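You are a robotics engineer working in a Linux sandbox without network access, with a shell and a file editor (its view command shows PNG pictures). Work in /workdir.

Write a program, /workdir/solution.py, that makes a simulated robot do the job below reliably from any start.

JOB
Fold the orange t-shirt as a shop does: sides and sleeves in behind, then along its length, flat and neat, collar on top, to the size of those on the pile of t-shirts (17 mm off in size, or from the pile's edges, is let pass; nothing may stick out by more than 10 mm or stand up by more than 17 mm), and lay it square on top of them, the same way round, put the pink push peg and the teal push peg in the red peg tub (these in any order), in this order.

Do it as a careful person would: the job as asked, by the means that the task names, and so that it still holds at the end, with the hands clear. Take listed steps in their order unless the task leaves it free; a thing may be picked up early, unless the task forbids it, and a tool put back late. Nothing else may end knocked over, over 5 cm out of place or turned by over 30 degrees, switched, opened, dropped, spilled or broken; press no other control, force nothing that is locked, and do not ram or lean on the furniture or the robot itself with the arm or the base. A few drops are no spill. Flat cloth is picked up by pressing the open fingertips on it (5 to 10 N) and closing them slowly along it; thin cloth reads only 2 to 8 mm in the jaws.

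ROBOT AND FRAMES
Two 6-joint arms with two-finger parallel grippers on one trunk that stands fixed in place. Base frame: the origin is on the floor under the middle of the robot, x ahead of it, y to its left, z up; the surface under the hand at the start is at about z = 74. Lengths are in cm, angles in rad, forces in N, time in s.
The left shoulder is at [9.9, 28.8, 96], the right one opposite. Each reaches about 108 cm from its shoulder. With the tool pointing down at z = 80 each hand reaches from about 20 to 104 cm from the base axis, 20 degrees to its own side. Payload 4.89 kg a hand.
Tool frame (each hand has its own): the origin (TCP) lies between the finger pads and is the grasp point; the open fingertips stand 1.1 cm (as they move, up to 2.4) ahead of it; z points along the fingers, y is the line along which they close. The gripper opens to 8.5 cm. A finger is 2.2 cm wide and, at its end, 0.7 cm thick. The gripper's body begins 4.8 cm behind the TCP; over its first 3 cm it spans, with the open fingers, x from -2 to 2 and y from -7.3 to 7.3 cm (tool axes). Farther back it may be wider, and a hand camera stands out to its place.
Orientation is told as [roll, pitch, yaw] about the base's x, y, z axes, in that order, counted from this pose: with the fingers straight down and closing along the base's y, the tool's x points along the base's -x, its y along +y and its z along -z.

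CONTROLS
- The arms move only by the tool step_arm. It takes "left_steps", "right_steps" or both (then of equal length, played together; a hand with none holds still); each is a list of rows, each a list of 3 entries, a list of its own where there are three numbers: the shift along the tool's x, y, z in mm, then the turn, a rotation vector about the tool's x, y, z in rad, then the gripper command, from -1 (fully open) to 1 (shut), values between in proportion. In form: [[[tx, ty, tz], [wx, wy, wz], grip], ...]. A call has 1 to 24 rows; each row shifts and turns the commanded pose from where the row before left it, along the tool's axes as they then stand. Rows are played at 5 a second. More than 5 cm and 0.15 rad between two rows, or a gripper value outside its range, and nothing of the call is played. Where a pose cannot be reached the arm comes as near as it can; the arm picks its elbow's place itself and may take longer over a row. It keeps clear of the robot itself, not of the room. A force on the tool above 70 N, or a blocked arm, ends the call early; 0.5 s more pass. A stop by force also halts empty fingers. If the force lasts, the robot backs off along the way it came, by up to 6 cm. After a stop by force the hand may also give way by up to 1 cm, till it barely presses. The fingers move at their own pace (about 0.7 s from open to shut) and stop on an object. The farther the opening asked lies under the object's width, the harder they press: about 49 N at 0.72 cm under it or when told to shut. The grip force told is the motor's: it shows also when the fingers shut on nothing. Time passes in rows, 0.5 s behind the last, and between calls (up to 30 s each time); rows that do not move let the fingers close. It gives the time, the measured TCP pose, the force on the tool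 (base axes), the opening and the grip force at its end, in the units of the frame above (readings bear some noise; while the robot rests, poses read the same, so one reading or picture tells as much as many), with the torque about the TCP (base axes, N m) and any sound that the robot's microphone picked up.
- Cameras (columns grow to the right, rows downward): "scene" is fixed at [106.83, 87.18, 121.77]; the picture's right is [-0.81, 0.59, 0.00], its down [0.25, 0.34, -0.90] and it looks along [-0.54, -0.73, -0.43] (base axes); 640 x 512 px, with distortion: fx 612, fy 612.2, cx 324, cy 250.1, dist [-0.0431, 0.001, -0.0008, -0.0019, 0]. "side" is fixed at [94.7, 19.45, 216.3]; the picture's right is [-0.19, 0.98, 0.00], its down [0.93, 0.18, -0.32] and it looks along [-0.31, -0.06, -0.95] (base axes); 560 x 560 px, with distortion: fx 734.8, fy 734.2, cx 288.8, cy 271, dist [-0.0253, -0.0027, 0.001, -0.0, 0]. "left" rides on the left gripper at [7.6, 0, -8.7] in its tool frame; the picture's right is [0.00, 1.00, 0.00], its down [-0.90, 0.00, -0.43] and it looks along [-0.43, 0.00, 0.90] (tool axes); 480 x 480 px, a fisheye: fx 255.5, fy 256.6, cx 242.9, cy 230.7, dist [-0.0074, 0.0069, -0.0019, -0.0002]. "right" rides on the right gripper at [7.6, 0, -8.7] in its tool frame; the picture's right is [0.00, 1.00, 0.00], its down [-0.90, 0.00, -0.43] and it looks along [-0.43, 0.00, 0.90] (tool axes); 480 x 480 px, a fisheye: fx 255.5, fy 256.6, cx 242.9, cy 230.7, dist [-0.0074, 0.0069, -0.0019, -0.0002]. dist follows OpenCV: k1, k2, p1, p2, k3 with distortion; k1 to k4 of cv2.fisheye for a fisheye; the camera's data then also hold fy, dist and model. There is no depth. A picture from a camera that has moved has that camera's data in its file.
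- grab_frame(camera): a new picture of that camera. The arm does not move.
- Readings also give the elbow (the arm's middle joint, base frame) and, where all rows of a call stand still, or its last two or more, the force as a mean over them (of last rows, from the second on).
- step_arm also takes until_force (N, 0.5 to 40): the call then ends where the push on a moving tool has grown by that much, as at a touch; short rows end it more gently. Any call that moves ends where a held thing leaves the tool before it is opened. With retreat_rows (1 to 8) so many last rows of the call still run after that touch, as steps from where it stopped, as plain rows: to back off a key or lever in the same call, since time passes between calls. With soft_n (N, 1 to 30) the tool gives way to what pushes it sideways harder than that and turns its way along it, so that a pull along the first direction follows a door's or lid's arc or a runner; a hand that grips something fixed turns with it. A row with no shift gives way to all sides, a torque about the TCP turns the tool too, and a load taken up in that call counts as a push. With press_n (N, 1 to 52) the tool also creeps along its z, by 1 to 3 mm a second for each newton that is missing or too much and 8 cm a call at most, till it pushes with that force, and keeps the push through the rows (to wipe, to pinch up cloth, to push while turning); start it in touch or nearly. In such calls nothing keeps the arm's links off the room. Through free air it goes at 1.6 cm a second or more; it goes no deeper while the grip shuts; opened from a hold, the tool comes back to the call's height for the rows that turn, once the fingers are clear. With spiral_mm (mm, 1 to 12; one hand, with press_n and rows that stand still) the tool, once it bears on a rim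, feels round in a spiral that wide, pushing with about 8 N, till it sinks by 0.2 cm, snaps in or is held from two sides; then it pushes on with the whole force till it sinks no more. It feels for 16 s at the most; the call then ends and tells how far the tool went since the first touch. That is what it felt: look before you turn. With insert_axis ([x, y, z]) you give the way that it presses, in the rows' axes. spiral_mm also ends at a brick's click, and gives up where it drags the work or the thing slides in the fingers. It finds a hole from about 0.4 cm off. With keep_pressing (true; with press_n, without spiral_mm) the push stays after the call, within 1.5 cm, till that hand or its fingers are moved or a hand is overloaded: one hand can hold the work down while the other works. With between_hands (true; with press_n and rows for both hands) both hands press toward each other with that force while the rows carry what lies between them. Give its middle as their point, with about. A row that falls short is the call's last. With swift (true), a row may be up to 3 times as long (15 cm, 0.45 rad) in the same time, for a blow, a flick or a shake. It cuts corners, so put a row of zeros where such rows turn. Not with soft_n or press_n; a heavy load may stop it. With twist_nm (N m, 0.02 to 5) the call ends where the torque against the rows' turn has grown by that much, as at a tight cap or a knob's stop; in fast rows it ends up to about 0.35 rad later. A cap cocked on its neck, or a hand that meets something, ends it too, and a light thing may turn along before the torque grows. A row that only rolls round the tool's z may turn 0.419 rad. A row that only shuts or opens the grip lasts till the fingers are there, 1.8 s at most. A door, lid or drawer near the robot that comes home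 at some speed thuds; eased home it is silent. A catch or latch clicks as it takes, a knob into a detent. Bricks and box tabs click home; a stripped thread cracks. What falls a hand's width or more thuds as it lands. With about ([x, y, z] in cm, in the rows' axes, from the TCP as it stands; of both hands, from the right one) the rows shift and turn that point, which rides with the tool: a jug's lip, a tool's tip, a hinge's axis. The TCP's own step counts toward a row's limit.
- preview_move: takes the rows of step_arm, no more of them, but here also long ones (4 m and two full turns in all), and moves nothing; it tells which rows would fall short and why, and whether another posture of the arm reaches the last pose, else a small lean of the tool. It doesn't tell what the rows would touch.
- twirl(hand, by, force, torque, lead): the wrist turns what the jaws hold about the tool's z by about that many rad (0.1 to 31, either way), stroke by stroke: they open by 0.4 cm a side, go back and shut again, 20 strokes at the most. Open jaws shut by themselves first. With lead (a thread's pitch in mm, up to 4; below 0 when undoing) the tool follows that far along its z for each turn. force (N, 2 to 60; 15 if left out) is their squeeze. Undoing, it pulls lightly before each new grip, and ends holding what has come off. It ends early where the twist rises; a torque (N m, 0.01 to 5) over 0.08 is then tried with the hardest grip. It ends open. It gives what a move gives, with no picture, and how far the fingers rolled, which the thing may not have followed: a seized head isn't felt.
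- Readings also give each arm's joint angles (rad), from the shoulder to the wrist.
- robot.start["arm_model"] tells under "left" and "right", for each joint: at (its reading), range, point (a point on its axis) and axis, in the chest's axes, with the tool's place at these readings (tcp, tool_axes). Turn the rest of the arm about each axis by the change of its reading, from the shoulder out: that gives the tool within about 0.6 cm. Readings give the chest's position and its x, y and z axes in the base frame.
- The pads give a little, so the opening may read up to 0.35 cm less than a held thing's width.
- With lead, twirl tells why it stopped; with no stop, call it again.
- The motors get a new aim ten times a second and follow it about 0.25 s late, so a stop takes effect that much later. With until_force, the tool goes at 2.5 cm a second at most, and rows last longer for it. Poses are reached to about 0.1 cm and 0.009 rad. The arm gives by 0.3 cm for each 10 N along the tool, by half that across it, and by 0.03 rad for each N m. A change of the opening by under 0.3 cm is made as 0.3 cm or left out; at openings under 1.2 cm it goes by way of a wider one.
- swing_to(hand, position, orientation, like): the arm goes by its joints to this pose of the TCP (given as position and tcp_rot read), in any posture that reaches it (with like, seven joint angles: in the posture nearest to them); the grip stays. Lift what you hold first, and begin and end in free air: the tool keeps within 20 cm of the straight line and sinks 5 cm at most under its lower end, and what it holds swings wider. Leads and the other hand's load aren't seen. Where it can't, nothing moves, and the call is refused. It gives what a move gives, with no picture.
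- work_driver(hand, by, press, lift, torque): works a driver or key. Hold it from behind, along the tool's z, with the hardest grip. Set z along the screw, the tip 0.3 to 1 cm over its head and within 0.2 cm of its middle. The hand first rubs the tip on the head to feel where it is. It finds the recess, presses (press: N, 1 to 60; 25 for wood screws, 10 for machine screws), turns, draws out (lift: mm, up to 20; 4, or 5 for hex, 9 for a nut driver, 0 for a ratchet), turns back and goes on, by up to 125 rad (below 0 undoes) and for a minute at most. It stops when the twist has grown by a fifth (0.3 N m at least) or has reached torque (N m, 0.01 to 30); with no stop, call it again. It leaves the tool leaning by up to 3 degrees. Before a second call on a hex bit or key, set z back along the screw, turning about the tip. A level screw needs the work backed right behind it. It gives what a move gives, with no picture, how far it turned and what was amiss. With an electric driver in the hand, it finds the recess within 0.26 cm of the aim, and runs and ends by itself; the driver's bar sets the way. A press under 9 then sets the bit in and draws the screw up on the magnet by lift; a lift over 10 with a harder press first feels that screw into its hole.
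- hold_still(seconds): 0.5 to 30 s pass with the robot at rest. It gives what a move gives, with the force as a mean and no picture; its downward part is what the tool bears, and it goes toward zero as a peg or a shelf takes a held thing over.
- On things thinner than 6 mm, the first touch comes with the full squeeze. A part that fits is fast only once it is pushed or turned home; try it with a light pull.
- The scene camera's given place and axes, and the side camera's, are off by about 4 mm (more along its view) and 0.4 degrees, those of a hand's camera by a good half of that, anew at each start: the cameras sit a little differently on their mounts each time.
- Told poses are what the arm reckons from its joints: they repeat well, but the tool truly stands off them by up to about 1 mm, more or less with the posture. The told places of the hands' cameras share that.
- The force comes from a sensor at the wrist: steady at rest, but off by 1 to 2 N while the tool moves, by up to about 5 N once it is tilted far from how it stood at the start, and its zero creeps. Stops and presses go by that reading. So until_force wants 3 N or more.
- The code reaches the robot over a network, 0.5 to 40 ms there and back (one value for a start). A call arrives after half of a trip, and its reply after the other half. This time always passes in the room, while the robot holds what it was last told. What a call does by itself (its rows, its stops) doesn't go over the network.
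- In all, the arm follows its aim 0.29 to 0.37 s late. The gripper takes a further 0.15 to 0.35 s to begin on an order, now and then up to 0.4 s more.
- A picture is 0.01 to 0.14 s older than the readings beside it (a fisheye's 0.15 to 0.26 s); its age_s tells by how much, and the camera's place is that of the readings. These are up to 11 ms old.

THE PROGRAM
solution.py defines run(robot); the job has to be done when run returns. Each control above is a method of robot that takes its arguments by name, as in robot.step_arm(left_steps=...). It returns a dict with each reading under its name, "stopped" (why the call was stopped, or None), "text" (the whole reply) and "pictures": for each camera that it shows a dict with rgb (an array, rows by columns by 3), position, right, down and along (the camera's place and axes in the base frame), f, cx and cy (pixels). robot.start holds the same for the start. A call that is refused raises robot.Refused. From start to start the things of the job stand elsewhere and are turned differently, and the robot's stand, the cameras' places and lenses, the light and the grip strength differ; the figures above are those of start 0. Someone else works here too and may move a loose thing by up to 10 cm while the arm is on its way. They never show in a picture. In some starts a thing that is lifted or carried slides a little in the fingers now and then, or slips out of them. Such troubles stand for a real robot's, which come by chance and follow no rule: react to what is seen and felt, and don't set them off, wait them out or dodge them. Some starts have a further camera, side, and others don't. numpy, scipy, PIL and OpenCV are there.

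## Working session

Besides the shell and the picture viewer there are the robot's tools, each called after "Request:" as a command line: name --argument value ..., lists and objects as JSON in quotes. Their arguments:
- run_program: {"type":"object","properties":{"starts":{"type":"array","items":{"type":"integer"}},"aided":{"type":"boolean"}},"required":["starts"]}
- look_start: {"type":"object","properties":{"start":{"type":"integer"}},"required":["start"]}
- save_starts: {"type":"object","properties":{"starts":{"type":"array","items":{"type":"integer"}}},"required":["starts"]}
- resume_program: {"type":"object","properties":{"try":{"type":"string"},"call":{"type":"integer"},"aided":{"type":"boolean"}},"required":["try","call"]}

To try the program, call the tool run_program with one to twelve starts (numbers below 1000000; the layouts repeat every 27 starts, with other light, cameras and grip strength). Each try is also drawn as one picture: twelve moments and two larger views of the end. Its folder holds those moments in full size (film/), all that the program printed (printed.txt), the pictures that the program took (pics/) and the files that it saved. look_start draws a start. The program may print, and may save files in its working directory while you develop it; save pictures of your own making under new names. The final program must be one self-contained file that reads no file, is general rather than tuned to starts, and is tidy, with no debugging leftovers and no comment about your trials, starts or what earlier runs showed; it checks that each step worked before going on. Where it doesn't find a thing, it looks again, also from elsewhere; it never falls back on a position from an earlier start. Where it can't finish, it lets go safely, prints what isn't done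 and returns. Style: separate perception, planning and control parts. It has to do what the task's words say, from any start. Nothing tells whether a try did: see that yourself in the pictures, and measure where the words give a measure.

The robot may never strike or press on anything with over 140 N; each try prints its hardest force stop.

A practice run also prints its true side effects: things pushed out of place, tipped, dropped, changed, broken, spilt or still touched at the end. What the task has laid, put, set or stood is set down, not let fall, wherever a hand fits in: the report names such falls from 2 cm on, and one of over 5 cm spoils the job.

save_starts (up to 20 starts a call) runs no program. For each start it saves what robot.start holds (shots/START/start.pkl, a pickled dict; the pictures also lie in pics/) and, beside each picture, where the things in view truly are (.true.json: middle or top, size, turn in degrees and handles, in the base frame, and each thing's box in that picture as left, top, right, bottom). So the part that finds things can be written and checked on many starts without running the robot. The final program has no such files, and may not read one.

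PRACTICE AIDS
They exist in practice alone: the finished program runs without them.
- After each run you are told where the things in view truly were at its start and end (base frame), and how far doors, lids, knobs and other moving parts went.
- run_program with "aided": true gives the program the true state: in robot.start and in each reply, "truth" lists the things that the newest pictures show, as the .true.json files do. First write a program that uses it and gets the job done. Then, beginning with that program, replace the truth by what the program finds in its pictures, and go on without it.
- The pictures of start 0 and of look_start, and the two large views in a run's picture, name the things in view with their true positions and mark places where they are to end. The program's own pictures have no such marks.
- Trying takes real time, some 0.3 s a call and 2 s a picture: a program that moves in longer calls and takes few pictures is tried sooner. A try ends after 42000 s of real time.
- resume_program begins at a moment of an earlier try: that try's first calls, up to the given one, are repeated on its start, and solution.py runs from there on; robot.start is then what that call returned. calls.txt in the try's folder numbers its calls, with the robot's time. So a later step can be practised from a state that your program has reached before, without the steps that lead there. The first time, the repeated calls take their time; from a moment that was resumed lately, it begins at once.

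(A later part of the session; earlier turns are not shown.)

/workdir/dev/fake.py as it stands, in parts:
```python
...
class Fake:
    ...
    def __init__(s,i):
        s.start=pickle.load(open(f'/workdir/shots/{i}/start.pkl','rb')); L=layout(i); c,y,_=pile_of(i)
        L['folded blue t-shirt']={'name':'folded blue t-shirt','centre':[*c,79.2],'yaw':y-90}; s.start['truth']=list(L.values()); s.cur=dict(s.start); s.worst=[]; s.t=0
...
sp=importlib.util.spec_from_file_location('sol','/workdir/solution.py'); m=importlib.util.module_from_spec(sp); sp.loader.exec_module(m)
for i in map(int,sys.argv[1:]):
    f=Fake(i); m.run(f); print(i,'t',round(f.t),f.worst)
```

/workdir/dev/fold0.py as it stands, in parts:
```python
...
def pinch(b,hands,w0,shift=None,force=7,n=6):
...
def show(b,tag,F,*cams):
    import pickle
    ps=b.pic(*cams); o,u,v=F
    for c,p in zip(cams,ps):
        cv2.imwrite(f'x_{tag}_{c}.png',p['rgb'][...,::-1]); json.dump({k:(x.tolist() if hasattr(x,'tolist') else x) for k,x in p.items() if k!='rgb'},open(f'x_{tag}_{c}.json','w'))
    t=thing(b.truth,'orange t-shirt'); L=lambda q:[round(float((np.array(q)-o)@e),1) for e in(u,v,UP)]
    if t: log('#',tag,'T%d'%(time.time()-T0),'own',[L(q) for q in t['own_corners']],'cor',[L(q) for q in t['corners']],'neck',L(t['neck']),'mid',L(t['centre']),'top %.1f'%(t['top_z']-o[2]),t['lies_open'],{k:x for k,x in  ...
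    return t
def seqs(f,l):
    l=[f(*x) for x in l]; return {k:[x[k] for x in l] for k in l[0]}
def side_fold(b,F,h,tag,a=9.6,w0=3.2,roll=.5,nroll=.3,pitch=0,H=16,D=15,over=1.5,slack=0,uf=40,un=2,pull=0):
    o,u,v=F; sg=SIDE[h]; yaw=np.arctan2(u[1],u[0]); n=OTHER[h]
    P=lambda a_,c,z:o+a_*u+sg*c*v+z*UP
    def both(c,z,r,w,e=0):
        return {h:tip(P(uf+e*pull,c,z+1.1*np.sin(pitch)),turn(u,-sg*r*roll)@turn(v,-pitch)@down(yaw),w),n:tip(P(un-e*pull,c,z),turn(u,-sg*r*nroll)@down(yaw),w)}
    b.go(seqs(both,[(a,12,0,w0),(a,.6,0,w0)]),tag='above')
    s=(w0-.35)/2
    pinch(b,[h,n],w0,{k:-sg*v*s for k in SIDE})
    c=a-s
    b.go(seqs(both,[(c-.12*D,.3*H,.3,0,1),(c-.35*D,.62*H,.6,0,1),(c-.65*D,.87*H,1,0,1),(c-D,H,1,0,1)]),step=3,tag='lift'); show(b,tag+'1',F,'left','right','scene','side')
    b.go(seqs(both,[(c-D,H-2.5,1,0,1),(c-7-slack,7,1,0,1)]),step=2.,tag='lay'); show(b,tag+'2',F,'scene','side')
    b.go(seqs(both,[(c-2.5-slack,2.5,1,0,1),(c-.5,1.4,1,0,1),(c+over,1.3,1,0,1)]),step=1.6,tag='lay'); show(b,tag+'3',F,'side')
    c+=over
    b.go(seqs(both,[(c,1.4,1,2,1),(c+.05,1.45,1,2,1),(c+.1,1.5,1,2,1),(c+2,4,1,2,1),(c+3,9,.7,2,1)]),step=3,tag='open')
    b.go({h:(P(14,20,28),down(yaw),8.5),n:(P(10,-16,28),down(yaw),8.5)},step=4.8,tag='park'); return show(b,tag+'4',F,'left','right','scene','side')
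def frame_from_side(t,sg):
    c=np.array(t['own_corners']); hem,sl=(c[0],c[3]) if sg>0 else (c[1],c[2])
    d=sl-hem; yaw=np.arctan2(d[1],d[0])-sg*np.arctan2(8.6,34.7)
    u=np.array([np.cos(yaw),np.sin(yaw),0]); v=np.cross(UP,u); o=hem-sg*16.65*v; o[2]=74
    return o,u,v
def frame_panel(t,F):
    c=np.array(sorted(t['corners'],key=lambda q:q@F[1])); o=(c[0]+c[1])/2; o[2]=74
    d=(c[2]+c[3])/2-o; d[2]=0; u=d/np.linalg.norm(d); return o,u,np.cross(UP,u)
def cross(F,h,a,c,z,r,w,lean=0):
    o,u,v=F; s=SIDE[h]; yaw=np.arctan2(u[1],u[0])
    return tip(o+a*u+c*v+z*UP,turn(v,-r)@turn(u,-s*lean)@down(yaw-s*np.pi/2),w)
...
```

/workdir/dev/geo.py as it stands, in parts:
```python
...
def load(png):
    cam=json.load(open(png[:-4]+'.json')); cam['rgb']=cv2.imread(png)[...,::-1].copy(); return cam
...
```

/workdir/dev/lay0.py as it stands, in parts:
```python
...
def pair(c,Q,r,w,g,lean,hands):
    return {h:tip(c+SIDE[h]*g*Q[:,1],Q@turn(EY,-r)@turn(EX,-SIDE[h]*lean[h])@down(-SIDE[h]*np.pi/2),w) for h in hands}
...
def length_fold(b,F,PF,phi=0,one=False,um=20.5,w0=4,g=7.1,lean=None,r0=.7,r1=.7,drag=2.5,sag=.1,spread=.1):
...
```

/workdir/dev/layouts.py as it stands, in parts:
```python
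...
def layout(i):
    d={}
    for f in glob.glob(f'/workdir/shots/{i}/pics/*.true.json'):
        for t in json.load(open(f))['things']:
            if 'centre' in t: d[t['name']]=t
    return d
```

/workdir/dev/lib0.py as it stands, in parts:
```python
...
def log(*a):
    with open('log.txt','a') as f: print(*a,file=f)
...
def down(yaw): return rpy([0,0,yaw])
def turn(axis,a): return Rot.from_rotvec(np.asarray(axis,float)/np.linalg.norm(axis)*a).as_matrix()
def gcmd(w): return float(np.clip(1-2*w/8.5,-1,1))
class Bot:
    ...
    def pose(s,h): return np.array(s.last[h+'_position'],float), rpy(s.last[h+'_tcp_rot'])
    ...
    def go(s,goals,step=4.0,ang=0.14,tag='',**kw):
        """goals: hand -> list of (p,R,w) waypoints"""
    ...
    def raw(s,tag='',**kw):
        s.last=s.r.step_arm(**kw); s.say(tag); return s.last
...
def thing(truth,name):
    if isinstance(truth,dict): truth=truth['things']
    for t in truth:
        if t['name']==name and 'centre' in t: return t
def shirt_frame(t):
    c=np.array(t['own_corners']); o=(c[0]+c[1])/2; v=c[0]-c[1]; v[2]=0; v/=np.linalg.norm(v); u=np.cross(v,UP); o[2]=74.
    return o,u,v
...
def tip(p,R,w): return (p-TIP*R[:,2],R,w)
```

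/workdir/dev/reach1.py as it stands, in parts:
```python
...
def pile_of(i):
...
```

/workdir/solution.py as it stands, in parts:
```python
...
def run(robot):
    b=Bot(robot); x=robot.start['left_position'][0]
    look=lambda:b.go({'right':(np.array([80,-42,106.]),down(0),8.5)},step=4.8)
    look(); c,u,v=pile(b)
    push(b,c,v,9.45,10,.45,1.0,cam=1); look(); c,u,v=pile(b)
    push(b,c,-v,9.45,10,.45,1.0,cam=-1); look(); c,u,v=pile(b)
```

```bash
cd /workdir; python3 - <<'E'
s=open('dev/fold0.py').read()
s=s.replace("uf=40,un=2,pull=0):","uf=40,un=2,pull=0,far=0):").replace("tip(P(uf+e*pull,c,z+1.1*np.sin(pitch))","tip(P(uf+e*pull,c+far,z+1.1*np.sin(pitch))")
s=s.replace("show(b,tag+'1',F,'left','right','scene','side')","pass").replace("show(b,tag+'2',F,'scene','side')","pass").replace("show(b,tag+'3',F,'side')","pass")
open('dev/fold0.py','w').write(s)
E
cat > dev/e7.py <<'E'
L0={'left':0,'right':0}; BOTH=['left','right']
def sweep(b,F,keys,g=7,lean=L0,hands=BOTH,step=2.5,tag=''):
    o,u,v=F; Q=np.column_stack([u,v,UP])
    f=lambda a,z,r,w=0:{h:(x[0]+UP*1.1*np.sin(lean[h]),x[1],x[2]) for h,x in pair(o+a*u+z*UP,Q,r,w,g,lean,hands).items()}
    b.go(seqs(f,keys),step=step,tag=tag)
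def take(b,F,a,w0,shift=0,z=1.1,**k):
    sweep(b,F,[(a,12,0,w0),(a,z,0,w0)],step=4.8,tag='above',**k); hands=k.get('hands',BOTH)
    pinch(b,hands,w0,{h:F[1]*shift for h in hands})
def free(b,F,a,z,r,**k):
    sweep(b,F,[(a,z,r,2.4),(a-.05,z+.05,r,2.4),(a-.1,z+.1,r,2.4),(a-.1-3.2*np.sin(r),z+3,r,2.4),(a-.1-6*np.sin(r),z+8,r*.8,2.4)],step=3,tag='open',**k)
def view(b,F,a,tag):
    sweep(b,F,[(a,24,0,8.5)],g=10,step=4.8,tag='park'); return show(b,tag,F,'left','right','scene','side')
def neck(t,F): return (np.array(t['neck'])-F[0])@F[1]
def prefold(b,F,u1):
    take(b,F,u1,3.2,1.4); c=u1+1.4; f=u1-1.6
    sweep(b,F,[(c+1,.5*f,.2),(c+.65*f,1.1*f,.5),(c+f+2,f+1.9,.7)],step=3,tag='lift'); show(b,'D1',F,'right','scene')
    sweep(b,F,[(c+f+1,f+.3,.7),(c+f-2.5,f-1.9,.7),(c+.5,2.2,.7),(c-1.5,1.5,.7)],step=1.6,tag='lay'); show(b,'D2',F,'right','scene')
    free(b,F,c-1.5,1.5,.7); return view(b,F,14,'D4')
def rollfold(b,F,p,ex=0,drag=1):
    take(b,F,p,3.2); L=p-1.6
    K=[(np.cos(t)*L*(1-.06*np.sin(2*t)**2)-drag*(t/np.pi)**2,np.sin(t)*(L*(1-.06*np.sin(2*t)**2)+ex*np.sin(t)**2)+1.5*t/np.pi,min(.7,t*.4)) for t in np.radians([25,50,72,92,112,135,157,180])]
    sweep(b,F,K[:4],step=2.6,tag='lift'); show(b,'E1',F,'right','scene')
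    sweep(b,F,K[4:],step=2.2,tag='lay'); show(b,'E2',F,'right','scene')
    free(b,F,*K[-1]); return view(b,F,3,'E4')
def zlay(b,F,n,um,u1):
    p=n-4; take(b,F,p,3.2); L=p-1.6; d=um-u1+.3
    K=[(np.cos(t)*L*.96,np.sin(t)*L*.96,.3*t/1.57) for t in np.radians([15,30,45,60,75,90])]
    sweep(b,F,K,step=3.5,tag='lift'); show(b,'E1',F,'right','scene')
    M=L-d; sweep(b,F,[(-d-.5,M+1.5,.3)],step=2.5,tag='down'); show(b,'E2',F,'right','scene')
    K=[(-d+np.cos(t)*M*(1-.05*np.sin(2*t))+.8*np.cos(t),np.sin(t)*M*(1-.05*np.sin(2*t))+1.5,.3) for t in np.radians([72,54,36,18,0])]
    sweep(b,F,K,step=2.4,tag='lay'); show(b,'E3',F,'right','scene'); free(b,F,*K[-1]); return view(b,F,3,'E4')
def plainfold(b,F,um,ex=1.2,r=.8):
    take(b,F,um,3.2); L=um-1.6; A=25
    sweep(b,F,[(um+1,8,.3),(A,L+ex,r)],step=3,tag='lift'); show(b,'E1',F,'right','scene')
    K=[(A-np.sin(t)*L*(1-.06*np.sin(2*t))-2*t/1.57,np.cos(t)*L*(1-.06*np.sin(2*t))+1.5*t/1.57,r) for t in np.radians([10,26,42,58,74,90])]
    sweep(b,F,K,step=2.4,tag='lay'); show(b,'E2',F,'right','scene'); free(b,F,*K[-1]); return view(b,F,14,'E4')
def transfer(b,F,PF,n,back=6,w0=4,r=.6,press=0,one=False,drag=2.5):
    k=dict(g=0,hands=['right']) if one else dict(g=6.8,lean={'left':.35,'right':0}); hands=k.get('hands',BOTH)
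    if one: b.go({'left':(np.array([50,35,102.]),None,8.5)},step=4.8)
    p=n-back; take(b,F,p,w0,z=1.8,**k); L=p-w0/2+.2; show(b,'T0',F,'right','scene')
    sweep(b,F,[(L*.9,L*.45,.1),(L*.6,L*.85,.2),(L*.4,L+3,.3),(L*.4,L+9,.3)],step=3,tag='lift',**k); show(b,'T1',F,*hands,'scene','side')
    sweep(b,PF,[(-drag-1,L+3,.3),(-drag,L+.3,.3)],step=3.2,tag='carry',**k); show(b,'P1',PF,*hands,'scene')
    K=[(.3+np.cos(t)*L*(1-.06*np.sin(2*t))-drag*t/1.57,.3+np.sin(t)*L*(1-.06*np.sin(2*t))+1.7*(1-t/1.57),r+(.3-r)*t/1.57) for t in np.radians([74,58,42,26,12,0])]
    sweep(b,PF,K,step=2,tag='lay',**k); show(b,'P3',PF,*hands,'scene','side'); a=K[-1][0]
    if press:
        sweep(b,PF,[(a,.9,r)],tag='down',**k); rows={}
        for h in hands:
            R=b.pose(h)[1]; rows[h+'_steps']=[[(R.T@PF[1]*10*(w0/2+.3)/5).tolist(),[0,0,0],gcmd(.35+(w0+.6)*j/5)] for j in range(1,6)]+[[[.02,0,0],[0,0,0],gcmd(w0+.95)]]; b.w[h]=w0+.95
        b.raw('spread',**rows,press_n=press); a+=w0/2+.3
        sweep(b,PF,[(a,3.5,r,w0+.95),(a-3,9,r,w0+.95)],step=3,tag='up',**k)
    else: free(b,PF,*K[-1],**k)
def final(b,PF):
    y=np.arctan2(PF[1][1],PF[1][0])
    b.go({'left':(np.array([50,8,102.]),down(-1.),8.5)},step=4.8,tag='park')
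    b.go({'right':(PF[0]+13*PF[1]+25*UP,down(y),8.5)},step=4.8,tag='park'); show(b,'P4',PF,'right','scene','side')
    b.go({'right':(PF[0]+11*PF[1]+17*PF[2]+10*UP,turn(PF[1],-.55)@down(y-np.pi/2),8.5)},step=4.8,tag='park'); show(b,'P5',PF,'right')
VAR=[(5,'roll',dict(u1=7.5),{}),(32,'roll',dict(u1=7.5,ex=4),dict(r=.2,press=3)),(59,'roll',dict(u1=6.3),dict(r=.2,press=3,w0=3)),(86,'z',dict(u1=10),dict(r=.3)),
(113,'plain',{},{}),(140,'plain',{},dict(r=.2,press=3)),(167,'s1',dict(a=9.0,far=-.5),dict(g=6.5)),(194,'s1',dict(a=8.5,far=-.5),dict(g=6,drag=4)),(221,'roll',dict(u1=7.5,ex=2),dict(one=True,r=.3,back=7)),
(248,'roll',dict(u1=8.3,ex=2),dict(back=7.5,w0=3,r=.4)),(275,'z',dict(u1=12),dict(r=.2,press=3,back=5)),(302,'roll',dict(u1=7.5,ex=7),dict(r=.5,press=2))]
KEY=@@
def run(robot):
    b=Bot(robot); _,mode,m,kw=VAR[KEY.index(robot.start['left_position'][0])]; um=20.8; log(mode,m,kw)
    F=shirt_frame(thing(robot.start['truth'],'orange t-shirt')); sf=m if mode=='s1' else {}
    t=side_fold(b,F,'left','A',D=15.5,over=2.5,roll=.65,slack=.5,uf=40.3,pull=.15,**sf)
    F=frame_from_side(t,-1)
    t=side_fold(b,F,'right','B',pitch=.12,D=16.5,over=1.5,roll=.65,slack=.5,uf=40.3,pull=.15,**sf)
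    F=frame_panel(t,F)
    y=np.radians(30); pu=np.array([np.cos(y),np.sin(y),0]); PF=(np.array([65.6,-40.3,80.2])-11.45*pu,pu,np.cross(UP,pu))
    if mode=='s1': length_fold(b,F,PF,um=20.8,**kw); final(b,PF); return
    if mode=='plain': t=plainfold(b,F,um)
    else:
        t=prefold(b,F,m['u1']); F=frame_panel(t,F); n=neck(t,F) if not FAKE else 43.3-m['u1']
        t=rollfold(b,F,n-43.3+um+.3,m.get('ex',0)) if mode=='roll' else zlay(b,F,n,um,m['u1'])
    F=frame_panel(t,F); transfer(b,F,PF,neck(t,F) if not FAKE else 22,**kw); final(b,PF)
FAKE=False
E
python3 - <<'E'
import pickle
k=[pickle.load(open(f'/workdir/shots/{i}/start.pkl','rb'))['left_position'][0] for i in [5,32,59,86,113,140,167,194,221,248,275,302]]
assert len(set(k))==12
s=open('/workdir/dev/e7.py').read().replace('@@',repr(k)); open('/workdir/dev/e7.py','w').write(s)
s=open('/workdir/dev/fake.py').read().replace("for i in map","m.FAKE=True\nfor i in map").replace("L=layout(i); c,y,_=pile_of(i)","L=layout(i); c,y,_=pile_of(i%27)"); open('/workdir/dev/fake.py','w').write(s)
E
cat dev/lib0.py dev/fold0.py dev/lay0.py dev/e7.py > solution.py; python3 dev/fake.py 5 32 59 86 113 140 167 194 221 248 275 302
```

```text
5 t 89 []
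32 t 92 []
59 t 91 []
86 t 93 []
113 t 76 []
140 t 78 []
167 t 65 []
194 t 65 []
221 t 90 []
248 t 89 []
275 t 95 []
302 t 92 []
```

Request:
run_program --starts '[5,32,59,86,113,140,167,194,221,248,275,302]' --aided true

```text
start 5: the program ran to its end; ended at 110 s after 81 calls; force stops 0; side effects: none; picture: runs/012_start5/film.png
truly, at the start (base frame, cm): orange t-shirt middle [68.6, 5.1, 74.2], its own corners (two of the hem, then the upper outer ends) [[43.6, 18.8, 74.2], [47.7, -14.3, 74.2], [83.1, -18.6, 74.3], [76.9, 31.5, 74.3]], the middle of its top edge [88.7, 7.5, 74.2], 100% lying open; pink push peg middle [56.0, 49.1, 74.8], turned -80.0 degrees; red peg tub top [77.8, 42.5, 74.4], turned -104.0 degrees; teal push peg middle [64.8, -17.4, 74.8], turned -157.0 degrees; red peg tub middle [77.8, 42.5, 76.5], turned -104.0 degrees; folded blue t-shirt middle [65.6, -40.3, 79.2], turned -60.0 degrees; folded yellow t-shirt middle [65.8, -40.0, 77.1], turned -59.0 degrees
truly, at the end (base frame, cm): orange t-shirt middle [59.0, -38.9, 80.2], its own corners (two of the hem, then the upper outer ends) [[47.5, -29.3, 75.9], [56.4, -29.1, 75.6], [62.7, -37.3, 82.2], [62.7, -43.0, 80.7]], the middle of its top edge [70.1, -37.2, 80.4], 31% lying open; pink push peg middle [56.0, 49.1, 74.8], turned -80.0 degrees; red peg tub top [77.8, 42.5, 74.4], turned -104.0 degrees; teal push peg middle [64.8, -17.4, 74.8], turned -157.0 degrees; folded blue t-shirt middle [65.6, -40.3, 79.2], turned -60.0 degrees; folded yellow t-shirt middle [65.8, -40.0, 77.1], turned -59.0 degrees; folded green t-shirt middle [65.7, -40.9, 75.0], turned -62.0 degrees

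start 32: the program ran to its end; ended at 120 s after 83 calls; force stops 0; side effects: none; picture: runs/012_start32/film.png
truly, at the start (base frame, cm): orange t-shirt middle [68.6, 5.1, 74.2], its own corners (two of the hem, then the upper outer ends) [[43.6, 18.8, 74.2], [47.6, -14.3, 74.2], [83.1, -18.6, 74.3], [76.9, 31.5, 74.3]], the middle of its top edge [88.7, 7.5, 74.2], 100% lying open; pink push peg middle [56.0, 49.1, 74.8], turned -80.0 degrees; red peg tub top [77.9, 42.5, 74.4], turned -104.0 degrees; teal push peg middle [64.8, -17.4, 74.8], turned -157.0 degrees; red peg tub middle [77.9, 42.5, 76.5], turned -104.0 degrees; folded blue t-shirt middle [65.6, -40.3, 79.2], turned -60.0 degrees; folded yellow t-shirt middle [65.8, -40.1, 77.1], turned -59.0 degrees; folded green t-shirt middle [65.6, -40.9, 75.0], turned -62.0 degrees
truly, at the end (base frame, cm): orange t-shirt middle [58.9, -39.3, 80.0], its own corners (two of the hem, then the upper outer ends) [[47.9, -30.3, 75.8], [53.7, -31.6, 75.7], [63.5, -42.7, 80.3], [53.7, -35.9, 79.4]], the middle of its top edge [69.6, -37.7, 80.4], 33% lying open; pink push peg middle [56.0, 49.1, 74.8], turned -80.0 degrees; red peg tub top [77.9, 42.5, 74.4], turned -104.0 degrees; teal push peg middle [65.1, -17.9, 74.8], turned -150.0 degrees; folded blue t-shirt middle [65.6, -40.3, 79.2], turned -60.0 degrees; folded yellow t-shirt middle [65.8, -40.1, 77.1], turned -59.0 degrees; folded green t-shirt middle [65.6, -40.9, 75.0], turned -62.0 degrees

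start 59: the program ran to its end; ended at 121 s after 83 calls; force stops 0; side effects: none; picture: runs/012_start59/film.png
truly, at the start (base frame, cm): orange t-shirt middle [68.6, 5.1, 74.2], its own corners (two of the hem, then the upper outer ends) [[43.6, 18.8, 74.2], [47.6, -14.3, 74.2], [83.1, -18.6, 74.3], [76.9, 31.5, 74.3]], the middle of its top edge [88.7, 7.5, 74.2], 100% lying open; pink push peg middle [56.0, 49.1, 74.8], turned -80.0 degrees; red peg tub top [77.9, 42.5, 74.4], turned -104.0 degrees; teal push peg middle [64.8, -17.4, 74.8], turned -157.0 degrees; folded blue t-shirt middle [65.6, -40.3, 79.2], turned -60.0 degrees; folded yellow t-shirt middle [65.8, -40.1, 77.1], turned -59.0 degrees; folded green t-shirt middle [65.6, -40.9, 75.0], turned -62.0 degrees; red peg tub middle [77.9, 42.5, 76.5], turned -104.0 degrees
truly, at the end (base frame, cm): orange t-shirt middle [58.1, -38.6, 79.5], its own corners (two of the hem, then the upper outer ends) [[45.9, -29.0, 75.2], [57.5, -29.6, 75.4], [59.6, -53.3, 80.0], [54.8, -30.8, 77.2]], the middle of its top edge [69.4, -40.5, 80.4], 38% lying open; pink push peg middle [56.0, 49.1, 74.8], turned -80.0 degrees; red peg tub top [77.9, 42.5, 74.4], turned -104.0 degrees; teal push peg middle [64.8, -17.4, 74.8], turned -157.0 degrees; folded blue t-shirt middle [65.6, -40.3, 79.2], turned -60.0 degrees; folded yellow t-shirt middle [65.8, -40.1, 77.1], turned -59.0 degrees; folded green t-shirt middle [65.6, -40.9, 75.0], turned -62.0 degrees

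start 86: the program ran to its end; ended at 119 s after 84 calls; force stops 0; side effects: none; picture: runs/012_start86/film.png
truly, at the start (base frame, cm): orange t-shirt middle [68.6, 5.1, 74.2], its own corners (two of the hem, then the upper outer ends) [[43.6, 18.8, 74.2], [47.6, -14.3, 74.2], [83.1, -18.6, 74.3], [76.9, 31.5, 74.3]], the middle of its top edge [88.7, 7.5, 74.2], 100% lying open; pink push peg middle [56.0, 49.1, 74.8], turned -80.0 degrees; red peg tub top [77.9, 42.5, 74.4], turned -104.0 degrees; teal push peg middle [64.8, -17.4, 74.8], turned -157.0 degrees; folded blue t-shirt middle [65.6, -40.3, 79.2], turned -60.0 degrees; folded yellow t-shirt middle [65.8, -40.1, 77.1], turned -59.0 degrees; folded green t-shirt middle [65.6, -40.9, 75.0], turned -62.0 degrees; red peg tub middle [77.9, 42.5, 76.5], turned -104.0 degrees
truly, at the end (base frame, cm): orange t-shirt middle [58.0, -40.8, 80.1], its own corners (two of the hem, then the upper outer ends) [[47.4, -30.1, 75.6], [54.4, -30.4, 75.6], [62.1, -42.4, 80.3], [50.2, -34.6, 75.7]], the middle of its top edge [65.2, -39.8, 80.4], 29% lying open; pink push peg middle [56.0, 49.1, 74.8], turned -80.0 degrees; red peg tub top [77.9, 42.5, 74.4], turned -104.0 degrees; teal push peg middle [65.6, -18.5, 74.8], turned -139.0 degrees; folded blue t-shirt middle [65.6, -40.3, 79.2], turned -60.0 degrees; folded yellow t-shirt middle [65.8, -40.1, 77.1], turned -59.0 degrees; folded green t-shirt middle [65.6, -40.9, 75.0], turned -62.0 degrees

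start 113: the program ran to its end; ended at 106 s after 66 calls; force stops 0; side effects: none; picture: runs/012_start113/film.png
truly, at the start (base frame, cm): orange t-shirt middle [68.6, 5.1, 74.2], its own corners (two of the hem, then the upper outer ends) [[43.6, 18.8, 74.2], [47.7, -14.3, 74.2], [83.1, -18.6, 74.3], [76.9, 31.5, 74.3]], the middle of its top edge [88.7, 7.5, 74.2], 100% lying open; pink push peg middle [56.0, 49.1, 74.8], turned -80.0 degrees; red peg tub top [77.8, 42.5, 74.4], turned -104.0 degrees; teal push peg middle [64.8, -17.4, 74.8], turned -157.0 degrees; red peg tub middle [77.8, 42.5, 76.5], turned -104.0 degrees; folded blue t-shirt middle [65.6, -40.3, 79.2], turned -60.0 degrees; folded yellow t-shirt middle [65.8, -40.0, 77.1], turned -59.0 degrees
truly, at the end (base frame, cm): orange t-shirt middle [59.3, -39.0, 80.1], its own corners (two of the hem, then the upper outer ends) [[49.1, -26.6, 74.6], [58.8, -28.4, 75.8], [67.2, -39.2, 80.4], [65.8, -40.0, 80.3]], the middle of its top edge [68.7, -38.9, 80.4], 32% lying open; pink push peg middle [56.0, 49.1, 74.8], turned -80.0 degrees; red peg tub top [77.8, 42.5, 74.4], turned -104.0 degrees; teal push peg middle [64.8, -17.4, 74.8], turned -157.0 degrees; folded blue t-shirt middle [65.6, -40.3, 79.2], turned -60.0 degrees; folded yellow t-shirt middle [65.8, -40.0, 77.1], turned -59.0 degrees; folded green t-shirt middle [65.7, -40.9, 75.0], turned -62.0 degrees

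start 140: the program ran to its end; ended at 101 s after 68 calls; force stops 0; side effects: none; picture: runs/012_start140/film.png
truly, at the start (base frame, cm): orange t-shirt middle [68.6, 5.1, 74.2], its own corners (two of the hem, then the upper outer ends) [[43.6, 18.8, 74.2], [47.7, -14.3, 74.2], [83.1, -18.6, 74.3], [76.9, 31.5, 74.3]], the middle of its top edge [88.7, 7.5, 74.2], 100% lying open; pink push peg middle [56.0, 49.1, 74.8], turned -80.0 degrees; red peg tub top [77.8, 42.5, 74.4], turned -104.0 degrees; teal push peg middle [64.8, -17.4, 74.8], turned -157.0 degrees; red peg tub middle [77.8, 42.5, 76.5], turned -104.0 degrees; folded blue t-shirt middle [65.6, -40.3, 79.2], turned -60.0 degrees; folded yellow t-shirt middle [65.8, -40.0, 77.1], turned -59.0 degrees; folded green t-shirt middle [65.7, -40.9, 75.0], turned -62.0 degrees
truly, at the end (base frame, cm): orange t-shirt middle [60.4, -39.7, 81.2], its own corners (two of the hem, then the upper outer ends) [[65.0, -30.4, 80.7], [55.6, -32.3, 74.5], [69.3, -44.8, 80.3], [65.0, -40.5, 80.3]], the middle of its top edge [68.2, -36.0, 81.2], 29% lying open; pink push peg middle [56.0, 49.1, 74.8], turned -80.0 degrees; red peg tub top [77.8, 42.5, 74.4], turned -104.0 degrees; teal push peg middle [64.8, -17.4, 74.8], turned -157.0 degrees; folded blue t-shirt middle [65.6, -40.3, 79.2], turned -60.0 degrees; folded yellow t-shirt middle [65.8, -40.0, 77.1], turned -59.0 degrees; folded green t-shirt middle [65.7, -40.9, 75.0], turned -62.0 degrees

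start 167: the program ran to its end; ended at 84 s after 69 calls; force stops 0; side effects: none; picture: runs/012_start167/film.png
truly, at the start (base frame, cm): orange t-shirt middle [68.6, 5.1, 74.2], its own corners (two of the hem, then the upper outer ends) [[43.6, 18.8, 74.2], [47.6, -14.3, 74.2], [83.1, -18.6, 74.3], [76.9, 31.5, 74.3]], the middle of its top edge [88.7, 7.5, 74.2], 100% lying open; pink push peg middle [56.0, 49.1, 74.8], turned -80.0 degrees; red peg tub top [77.9, 42.5, 74.4], turned -104.0 degrees; teal push peg middle [64.8, -17.4, 74.8], turned -157.0 degrees; red peg tub middle [77.9, 42.5, 76.5], turned -104.0 degrees; folded blue t-shirt middle [65.6, -40.3, 79.2], turned -60.0 degrees
truly, at the end (base frame, cm): orange t-shirt middle [65.2, -40.1, 81.4], its own corners (two of the hem, then the upper outer ends) [[69.9, -26.4, 80.2], [78.0, -46.7, 78.5], [73.2, -37.1, 81.1], [72.0, -35.4, 80.8]], the middle of its top edge [73.0, -33.8, 80.8], 31% lying open; pink push peg middle [56.0, 49.1, 74.8], turned -80.0 degrees; red peg tub top [77.9, 42.5, 74.4], turned -104.0 degrees; teal push peg middle [64.8, -17.4, 74.8], turned -157.0 degrees; folded blue t-shirt middle [65.6, -40.3, 79.2], turned -60.0 degrees; folded yellow t-shirt middle [65.8, -40.1, 77.1], turned -59.0 degrees; folded green t-shirt middle [65.6, -40.9, 75.0], turned -62.0 degrees

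start 194: the program ran to its end; ended at 90 s after 69 calls; force stops 0; side effects: none; picture: runs/012_start194/film.png
truly, at the start (base frame, cm): orange t-shirt middle [68.6, 5.1, 74.2], its own corners (two of the hem, then the upper outer ends) [[43.6, 18.8, 74.2], [47.6, -14.3, 74.2], [83.1, -18.6, 74.3], [76.9, 31.5, 74.3]], the middle of its top edge [88.7, 7.5, 74.2], 100% lying open; pink push peg middle [56.0, 49.1, 74.8], turned -80.0 degrees; red peg tub top [77.9, 42.5, 74.4], turned -104.0 degrees; teal push peg middle [64.8, -17.4, 74.8], turned -157.0 degrees; red peg tub middle [77.9, 42.5, 76.5], turned -104.0 degrees; folded blue t-shirt middle [65.6, -40.3, 79.2], turned -60.0 degrees; folded yellow t-shirt middle [65.8, -40.1, 77.1], turned -59.0 degrees; folded green t-shirt middle [65.6, -40.9, 75.0], turned -62.0 degrees
truly, at the end (base frame, cm): orange t-shirt middle [65.2, -40.1, 81.4], its own corners (two of the hem, then the upper outer ends) [[71.3, -29.7, 81.0], [78.3, -41.8, 81.6], [68.7, -34.5, 81.4], [71.9, -35.9, 80.9]], the middle of its top edge [75.1, -35.4, 80.6], 30% lying open; pink push peg middle [56.0, 49.1, 74.8], turned -80.0 degrees; red peg tub top [77.9, 42.5, 74.4], turned -104.0 degrees; teal push peg middle [64.8, -17.4, 74.8], turned -157.0 degrees; folded blue t-shirt middle [65.6, -40.3, 79.2], turned -60.0 degrees; folded yellow t-shirt middle [65.8, -40.1, 77.1], turned -59.0 degrees; folded green t-shirt middle [65.6, -40.9, 75.0], turned -62.0 degrees

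start 221: the program ran to its end; ended at 112 s after 79 calls; force stops 0; side effects: none; picture: runs/012_start221/film.png
truly, at the start (base frame, cm): orange t-shirt middle [68.6, 5.1, 74.2], its own corners (two of the hem, then the upper outer ends) [[43.6, 18.8, 74.2], [47.6, -14.3, 74.2], [83.1, -18.6, 74.3], [76.9, 31.5, 74.3]], the middle of its top edge [88.7, 7.5, 74.2], 100% lying open; pink push peg middle [56.0, 49.1, 74.8], turned -80.0 degrees; red peg tub top [77.9, 42.5, 74.4], turned -104.0 degrees; teal push peg middle [64.8, -17.4, 74.8], turned -157.0 degrees; red peg tub middle [77.9, 42.5, 76.5], turned -104.0 degrees; folded blue t-shirt middle [65.6, -40.3, 79.2], turned -60.0 degrees; folded yellow t-shirt middle [65.8, -40.1, 77.1], turned -59.0 degrees; folded green t-shirt middle [65.6, -40.9, 75.0], turned -62.0 degrees
truly, at the end (base frame, cm): orange t-shirt middle [58.8, -38.0, 80.1], its own corners (two of the hem, then the upper outer ends) [[45.3, -27.2, 76.0], [58.1, -25.2, 74.7], [65.2, -36.1, 83.1], [68.5, -41.6, 80.9]], the middle of its top edge [66.9, -40.4, 80.5], 31% lying open; pink push peg middle [56.0, 49.1, 74.8], turned -80.0 degrees; red peg tub top [77.9, 42.5, 74.4], turned -104.0 degrees; teal push peg middle [64.8, -17.4, 74.8], turned -157.0 degrees; folded blue t-shirt middle [65.6, -40.3, 79.2], turned -60.0 degrees; folded yellow t-shirt middle [65.8, -40.1, 77.1], turned -59.0 degrees; folded green t-shirt middle [65.6, -40.9, 75.0], turned -62.0 degrees

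start 248: the program ran to its end; ended at 112 s after 81 calls; force stops 0; side effects: none; picture: runs/012_start248/film.png
truly, at the start (base frame, cm): orange t-shirt middle [68.6, 5.1, 74.2], its own corners (two of the hem, then the upper outer ends) [[43.6, 18.8, 74.2], [47.6, -14.3, 74.2], [83.1, -18.6, 74.3], [76.9, 31.5, 74.3]], the middle of its top edge [88.7, 7.5, 74.2], 100% lying open; pink push peg middle [56.0, 49.1, 74.8], turned -80.0 degrees; red peg tub top [77.9, 42.5, 74.4], turned -104.0 degrees; teal push peg middle [64.8, -17.4, 74.8], turned -157.0 degrees; red peg tub middle [77.9, 42.5, 76.5], turned -104.0 degrees; folded blue t-shirt middle [65.6, -40.3, 79.2], turned -60.0 degrees; folded yellow t-shirt middle [65.8, -40.1, 77.1], turned -59.0 degrees; folded green t-shirt middle [65.6, -40.9, 75.0], turned -62.0 degrees
truly, at the end (base frame, cm): orange t-shirt middle [59.5, -39.9, 80.2], its own corners (two of the hem, then the upper outer ends) [[47.5, -30.8, 76.1], [54.6, -32.5, 74.9], [65.0, -35.7, 82.5], [66.9, -43.1, 81.3]], the middle of its top edge [67.5, -39.6, 80.4], 30% lying open; pink push peg middle [56.0, 49.1, 74.8], turned -80.0 degrees; red peg tub top [77.9, 42.5, 74.4], turned -104.0 degrees; teal push peg middle [65.1, -17.9, 74.8], turned -150.0 degrees; folded blue t-shirt middle [65.6, -40.3, 79.2], turned -60.0 degrees; folded yellow t-shirt middle [65.8, -40.1, 77.1], turned -59.0 degrees; folded green t-shirt middle [65.6, -40.9, 75.0], turned -62.0 degrees

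start 275: the program ran to its end; ended at 122 s after 86 calls; force stops 0; side effects: none; picture: runs/012_start275/film.png
truly, at the start (base frame, cm): orange t-shirt middle [68.6, 5.1, 74.2], its own corners (two of the hem, then the upper outer ends) [[43.6, 18.8, 74.2], [47.6, -14.3, 74.2], [83.1, -18.6, 74.3], [76.9, 31.5, 74.3]], the middle of its top edge [88.7, 7.5, 74.2], 100% lying open; pink push peg middle [56.0, 49.1, 74.8], turned -80.0 degrees; red peg tub top [77.9, 42.5, 74.4], turned -104.0 degrees; teal push peg middle [64.8, -17.4, 74.8], turned -157.0 degrees; folded blue t-shirt middle [65.6, -40.3, 79.2], turned -60.0 degrees; folded yellow t-shirt middle [65.8, -40.1, 77.1], turned -59.0 degrees; folded green t-shirt middle [65.6, -40.9, 75.0], turned -62.0 degrees; red peg tub middle [77.9, 42.5, 76.5], turned -104.0 degrees
truly, at the end (base frame, cm): orange t-shirt middle [58.0, -39.9, 80.1], its own corners (two of the hem, then the upper outer ends) [[50.6, -26.5, 75.7], [59.6, -27.5, 74.8], [59.6, -43.7, 82.9], [50.7, -37.7, 77.2]], the middle of its top edge [69.3, -38.1, 80.6], 31% lying open; pink push peg middle [56.0, 49.1, 74.8], turned -80.0 degrees; red peg tub top [77.9, 42.5, 74.4], turned -104.0 degrees; teal push peg middle [64.8, -17.4, 74.8], turned -157.0 degrees; folded blue t-shirt middle [65.6, -40.3, 79.2], turned -60.0 degrees; folded yellow t-shirt middle [65.8, -40.1, 77.1], turned -59.0 degrees; folded green t-shirt middle [65.6, -40.9, 75.0], turned -62.0 degrees

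start 302: the program ran to its end; ended at 112 s after 83 calls; force stops 0; side effects: none; picture: runs/012_start302/film.png
truly, at the start (base frame, cm): orange t-shirt middle [68.6, 5.1, 74.2], its own corners (two of the hem, then the upper outer ends) [[43.6, 18.8, 74.2], [47.6, -14.3, 74.2], [83.1, -18.6, 74.3], [76.9, 31.5, 74.3]], the middle of its top edge [88.7, 7.5, 74.2], 100% lying open; pink push peg middle [56.0, 49.1, 74.8], turned -80.0 degrees; red peg tub top [77.9, 42.5, 74.4], turned -104.0 degrees; teal push peg middle [64.8, -17.4, 74.8], turned -157.0 degrees; red peg tub middle [77.9, 42.5, 76.5], turned -104.0 degrees
truly, at the end (base frame, cm): orange t-shirt middle [58.8, -38.8, 79.6], its own corners (two of the hem, then the upper outer ends) [[45.2, -26.9, 74.6], [56.6, -27.6, 75.0], [60.6, -54.1, 74.3], [66.8, -37.6, 80.3]], the middle of its top edge [70.4, -40.2, 80.4], 38% lying open; pink push peg middle [56.0, 49.1, 74.8], turned -80.0 degrees; red peg tub top [77.9, 42.5, 74.4], turned -104.0 degrees; teal push peg middle [64.8, -17.4, 74.8], turned -157.0 degrees; folded blue t-shirt middle [65.6, -40.3, 79.2], turned -60.0 degrees; folded yellow t-shirt middle [65.8, -40.1, 77.1], turned -59.0 degrees; folded green t-shirt middle [65.6, -40.9, 75.0], turned -62.0 degrees
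```

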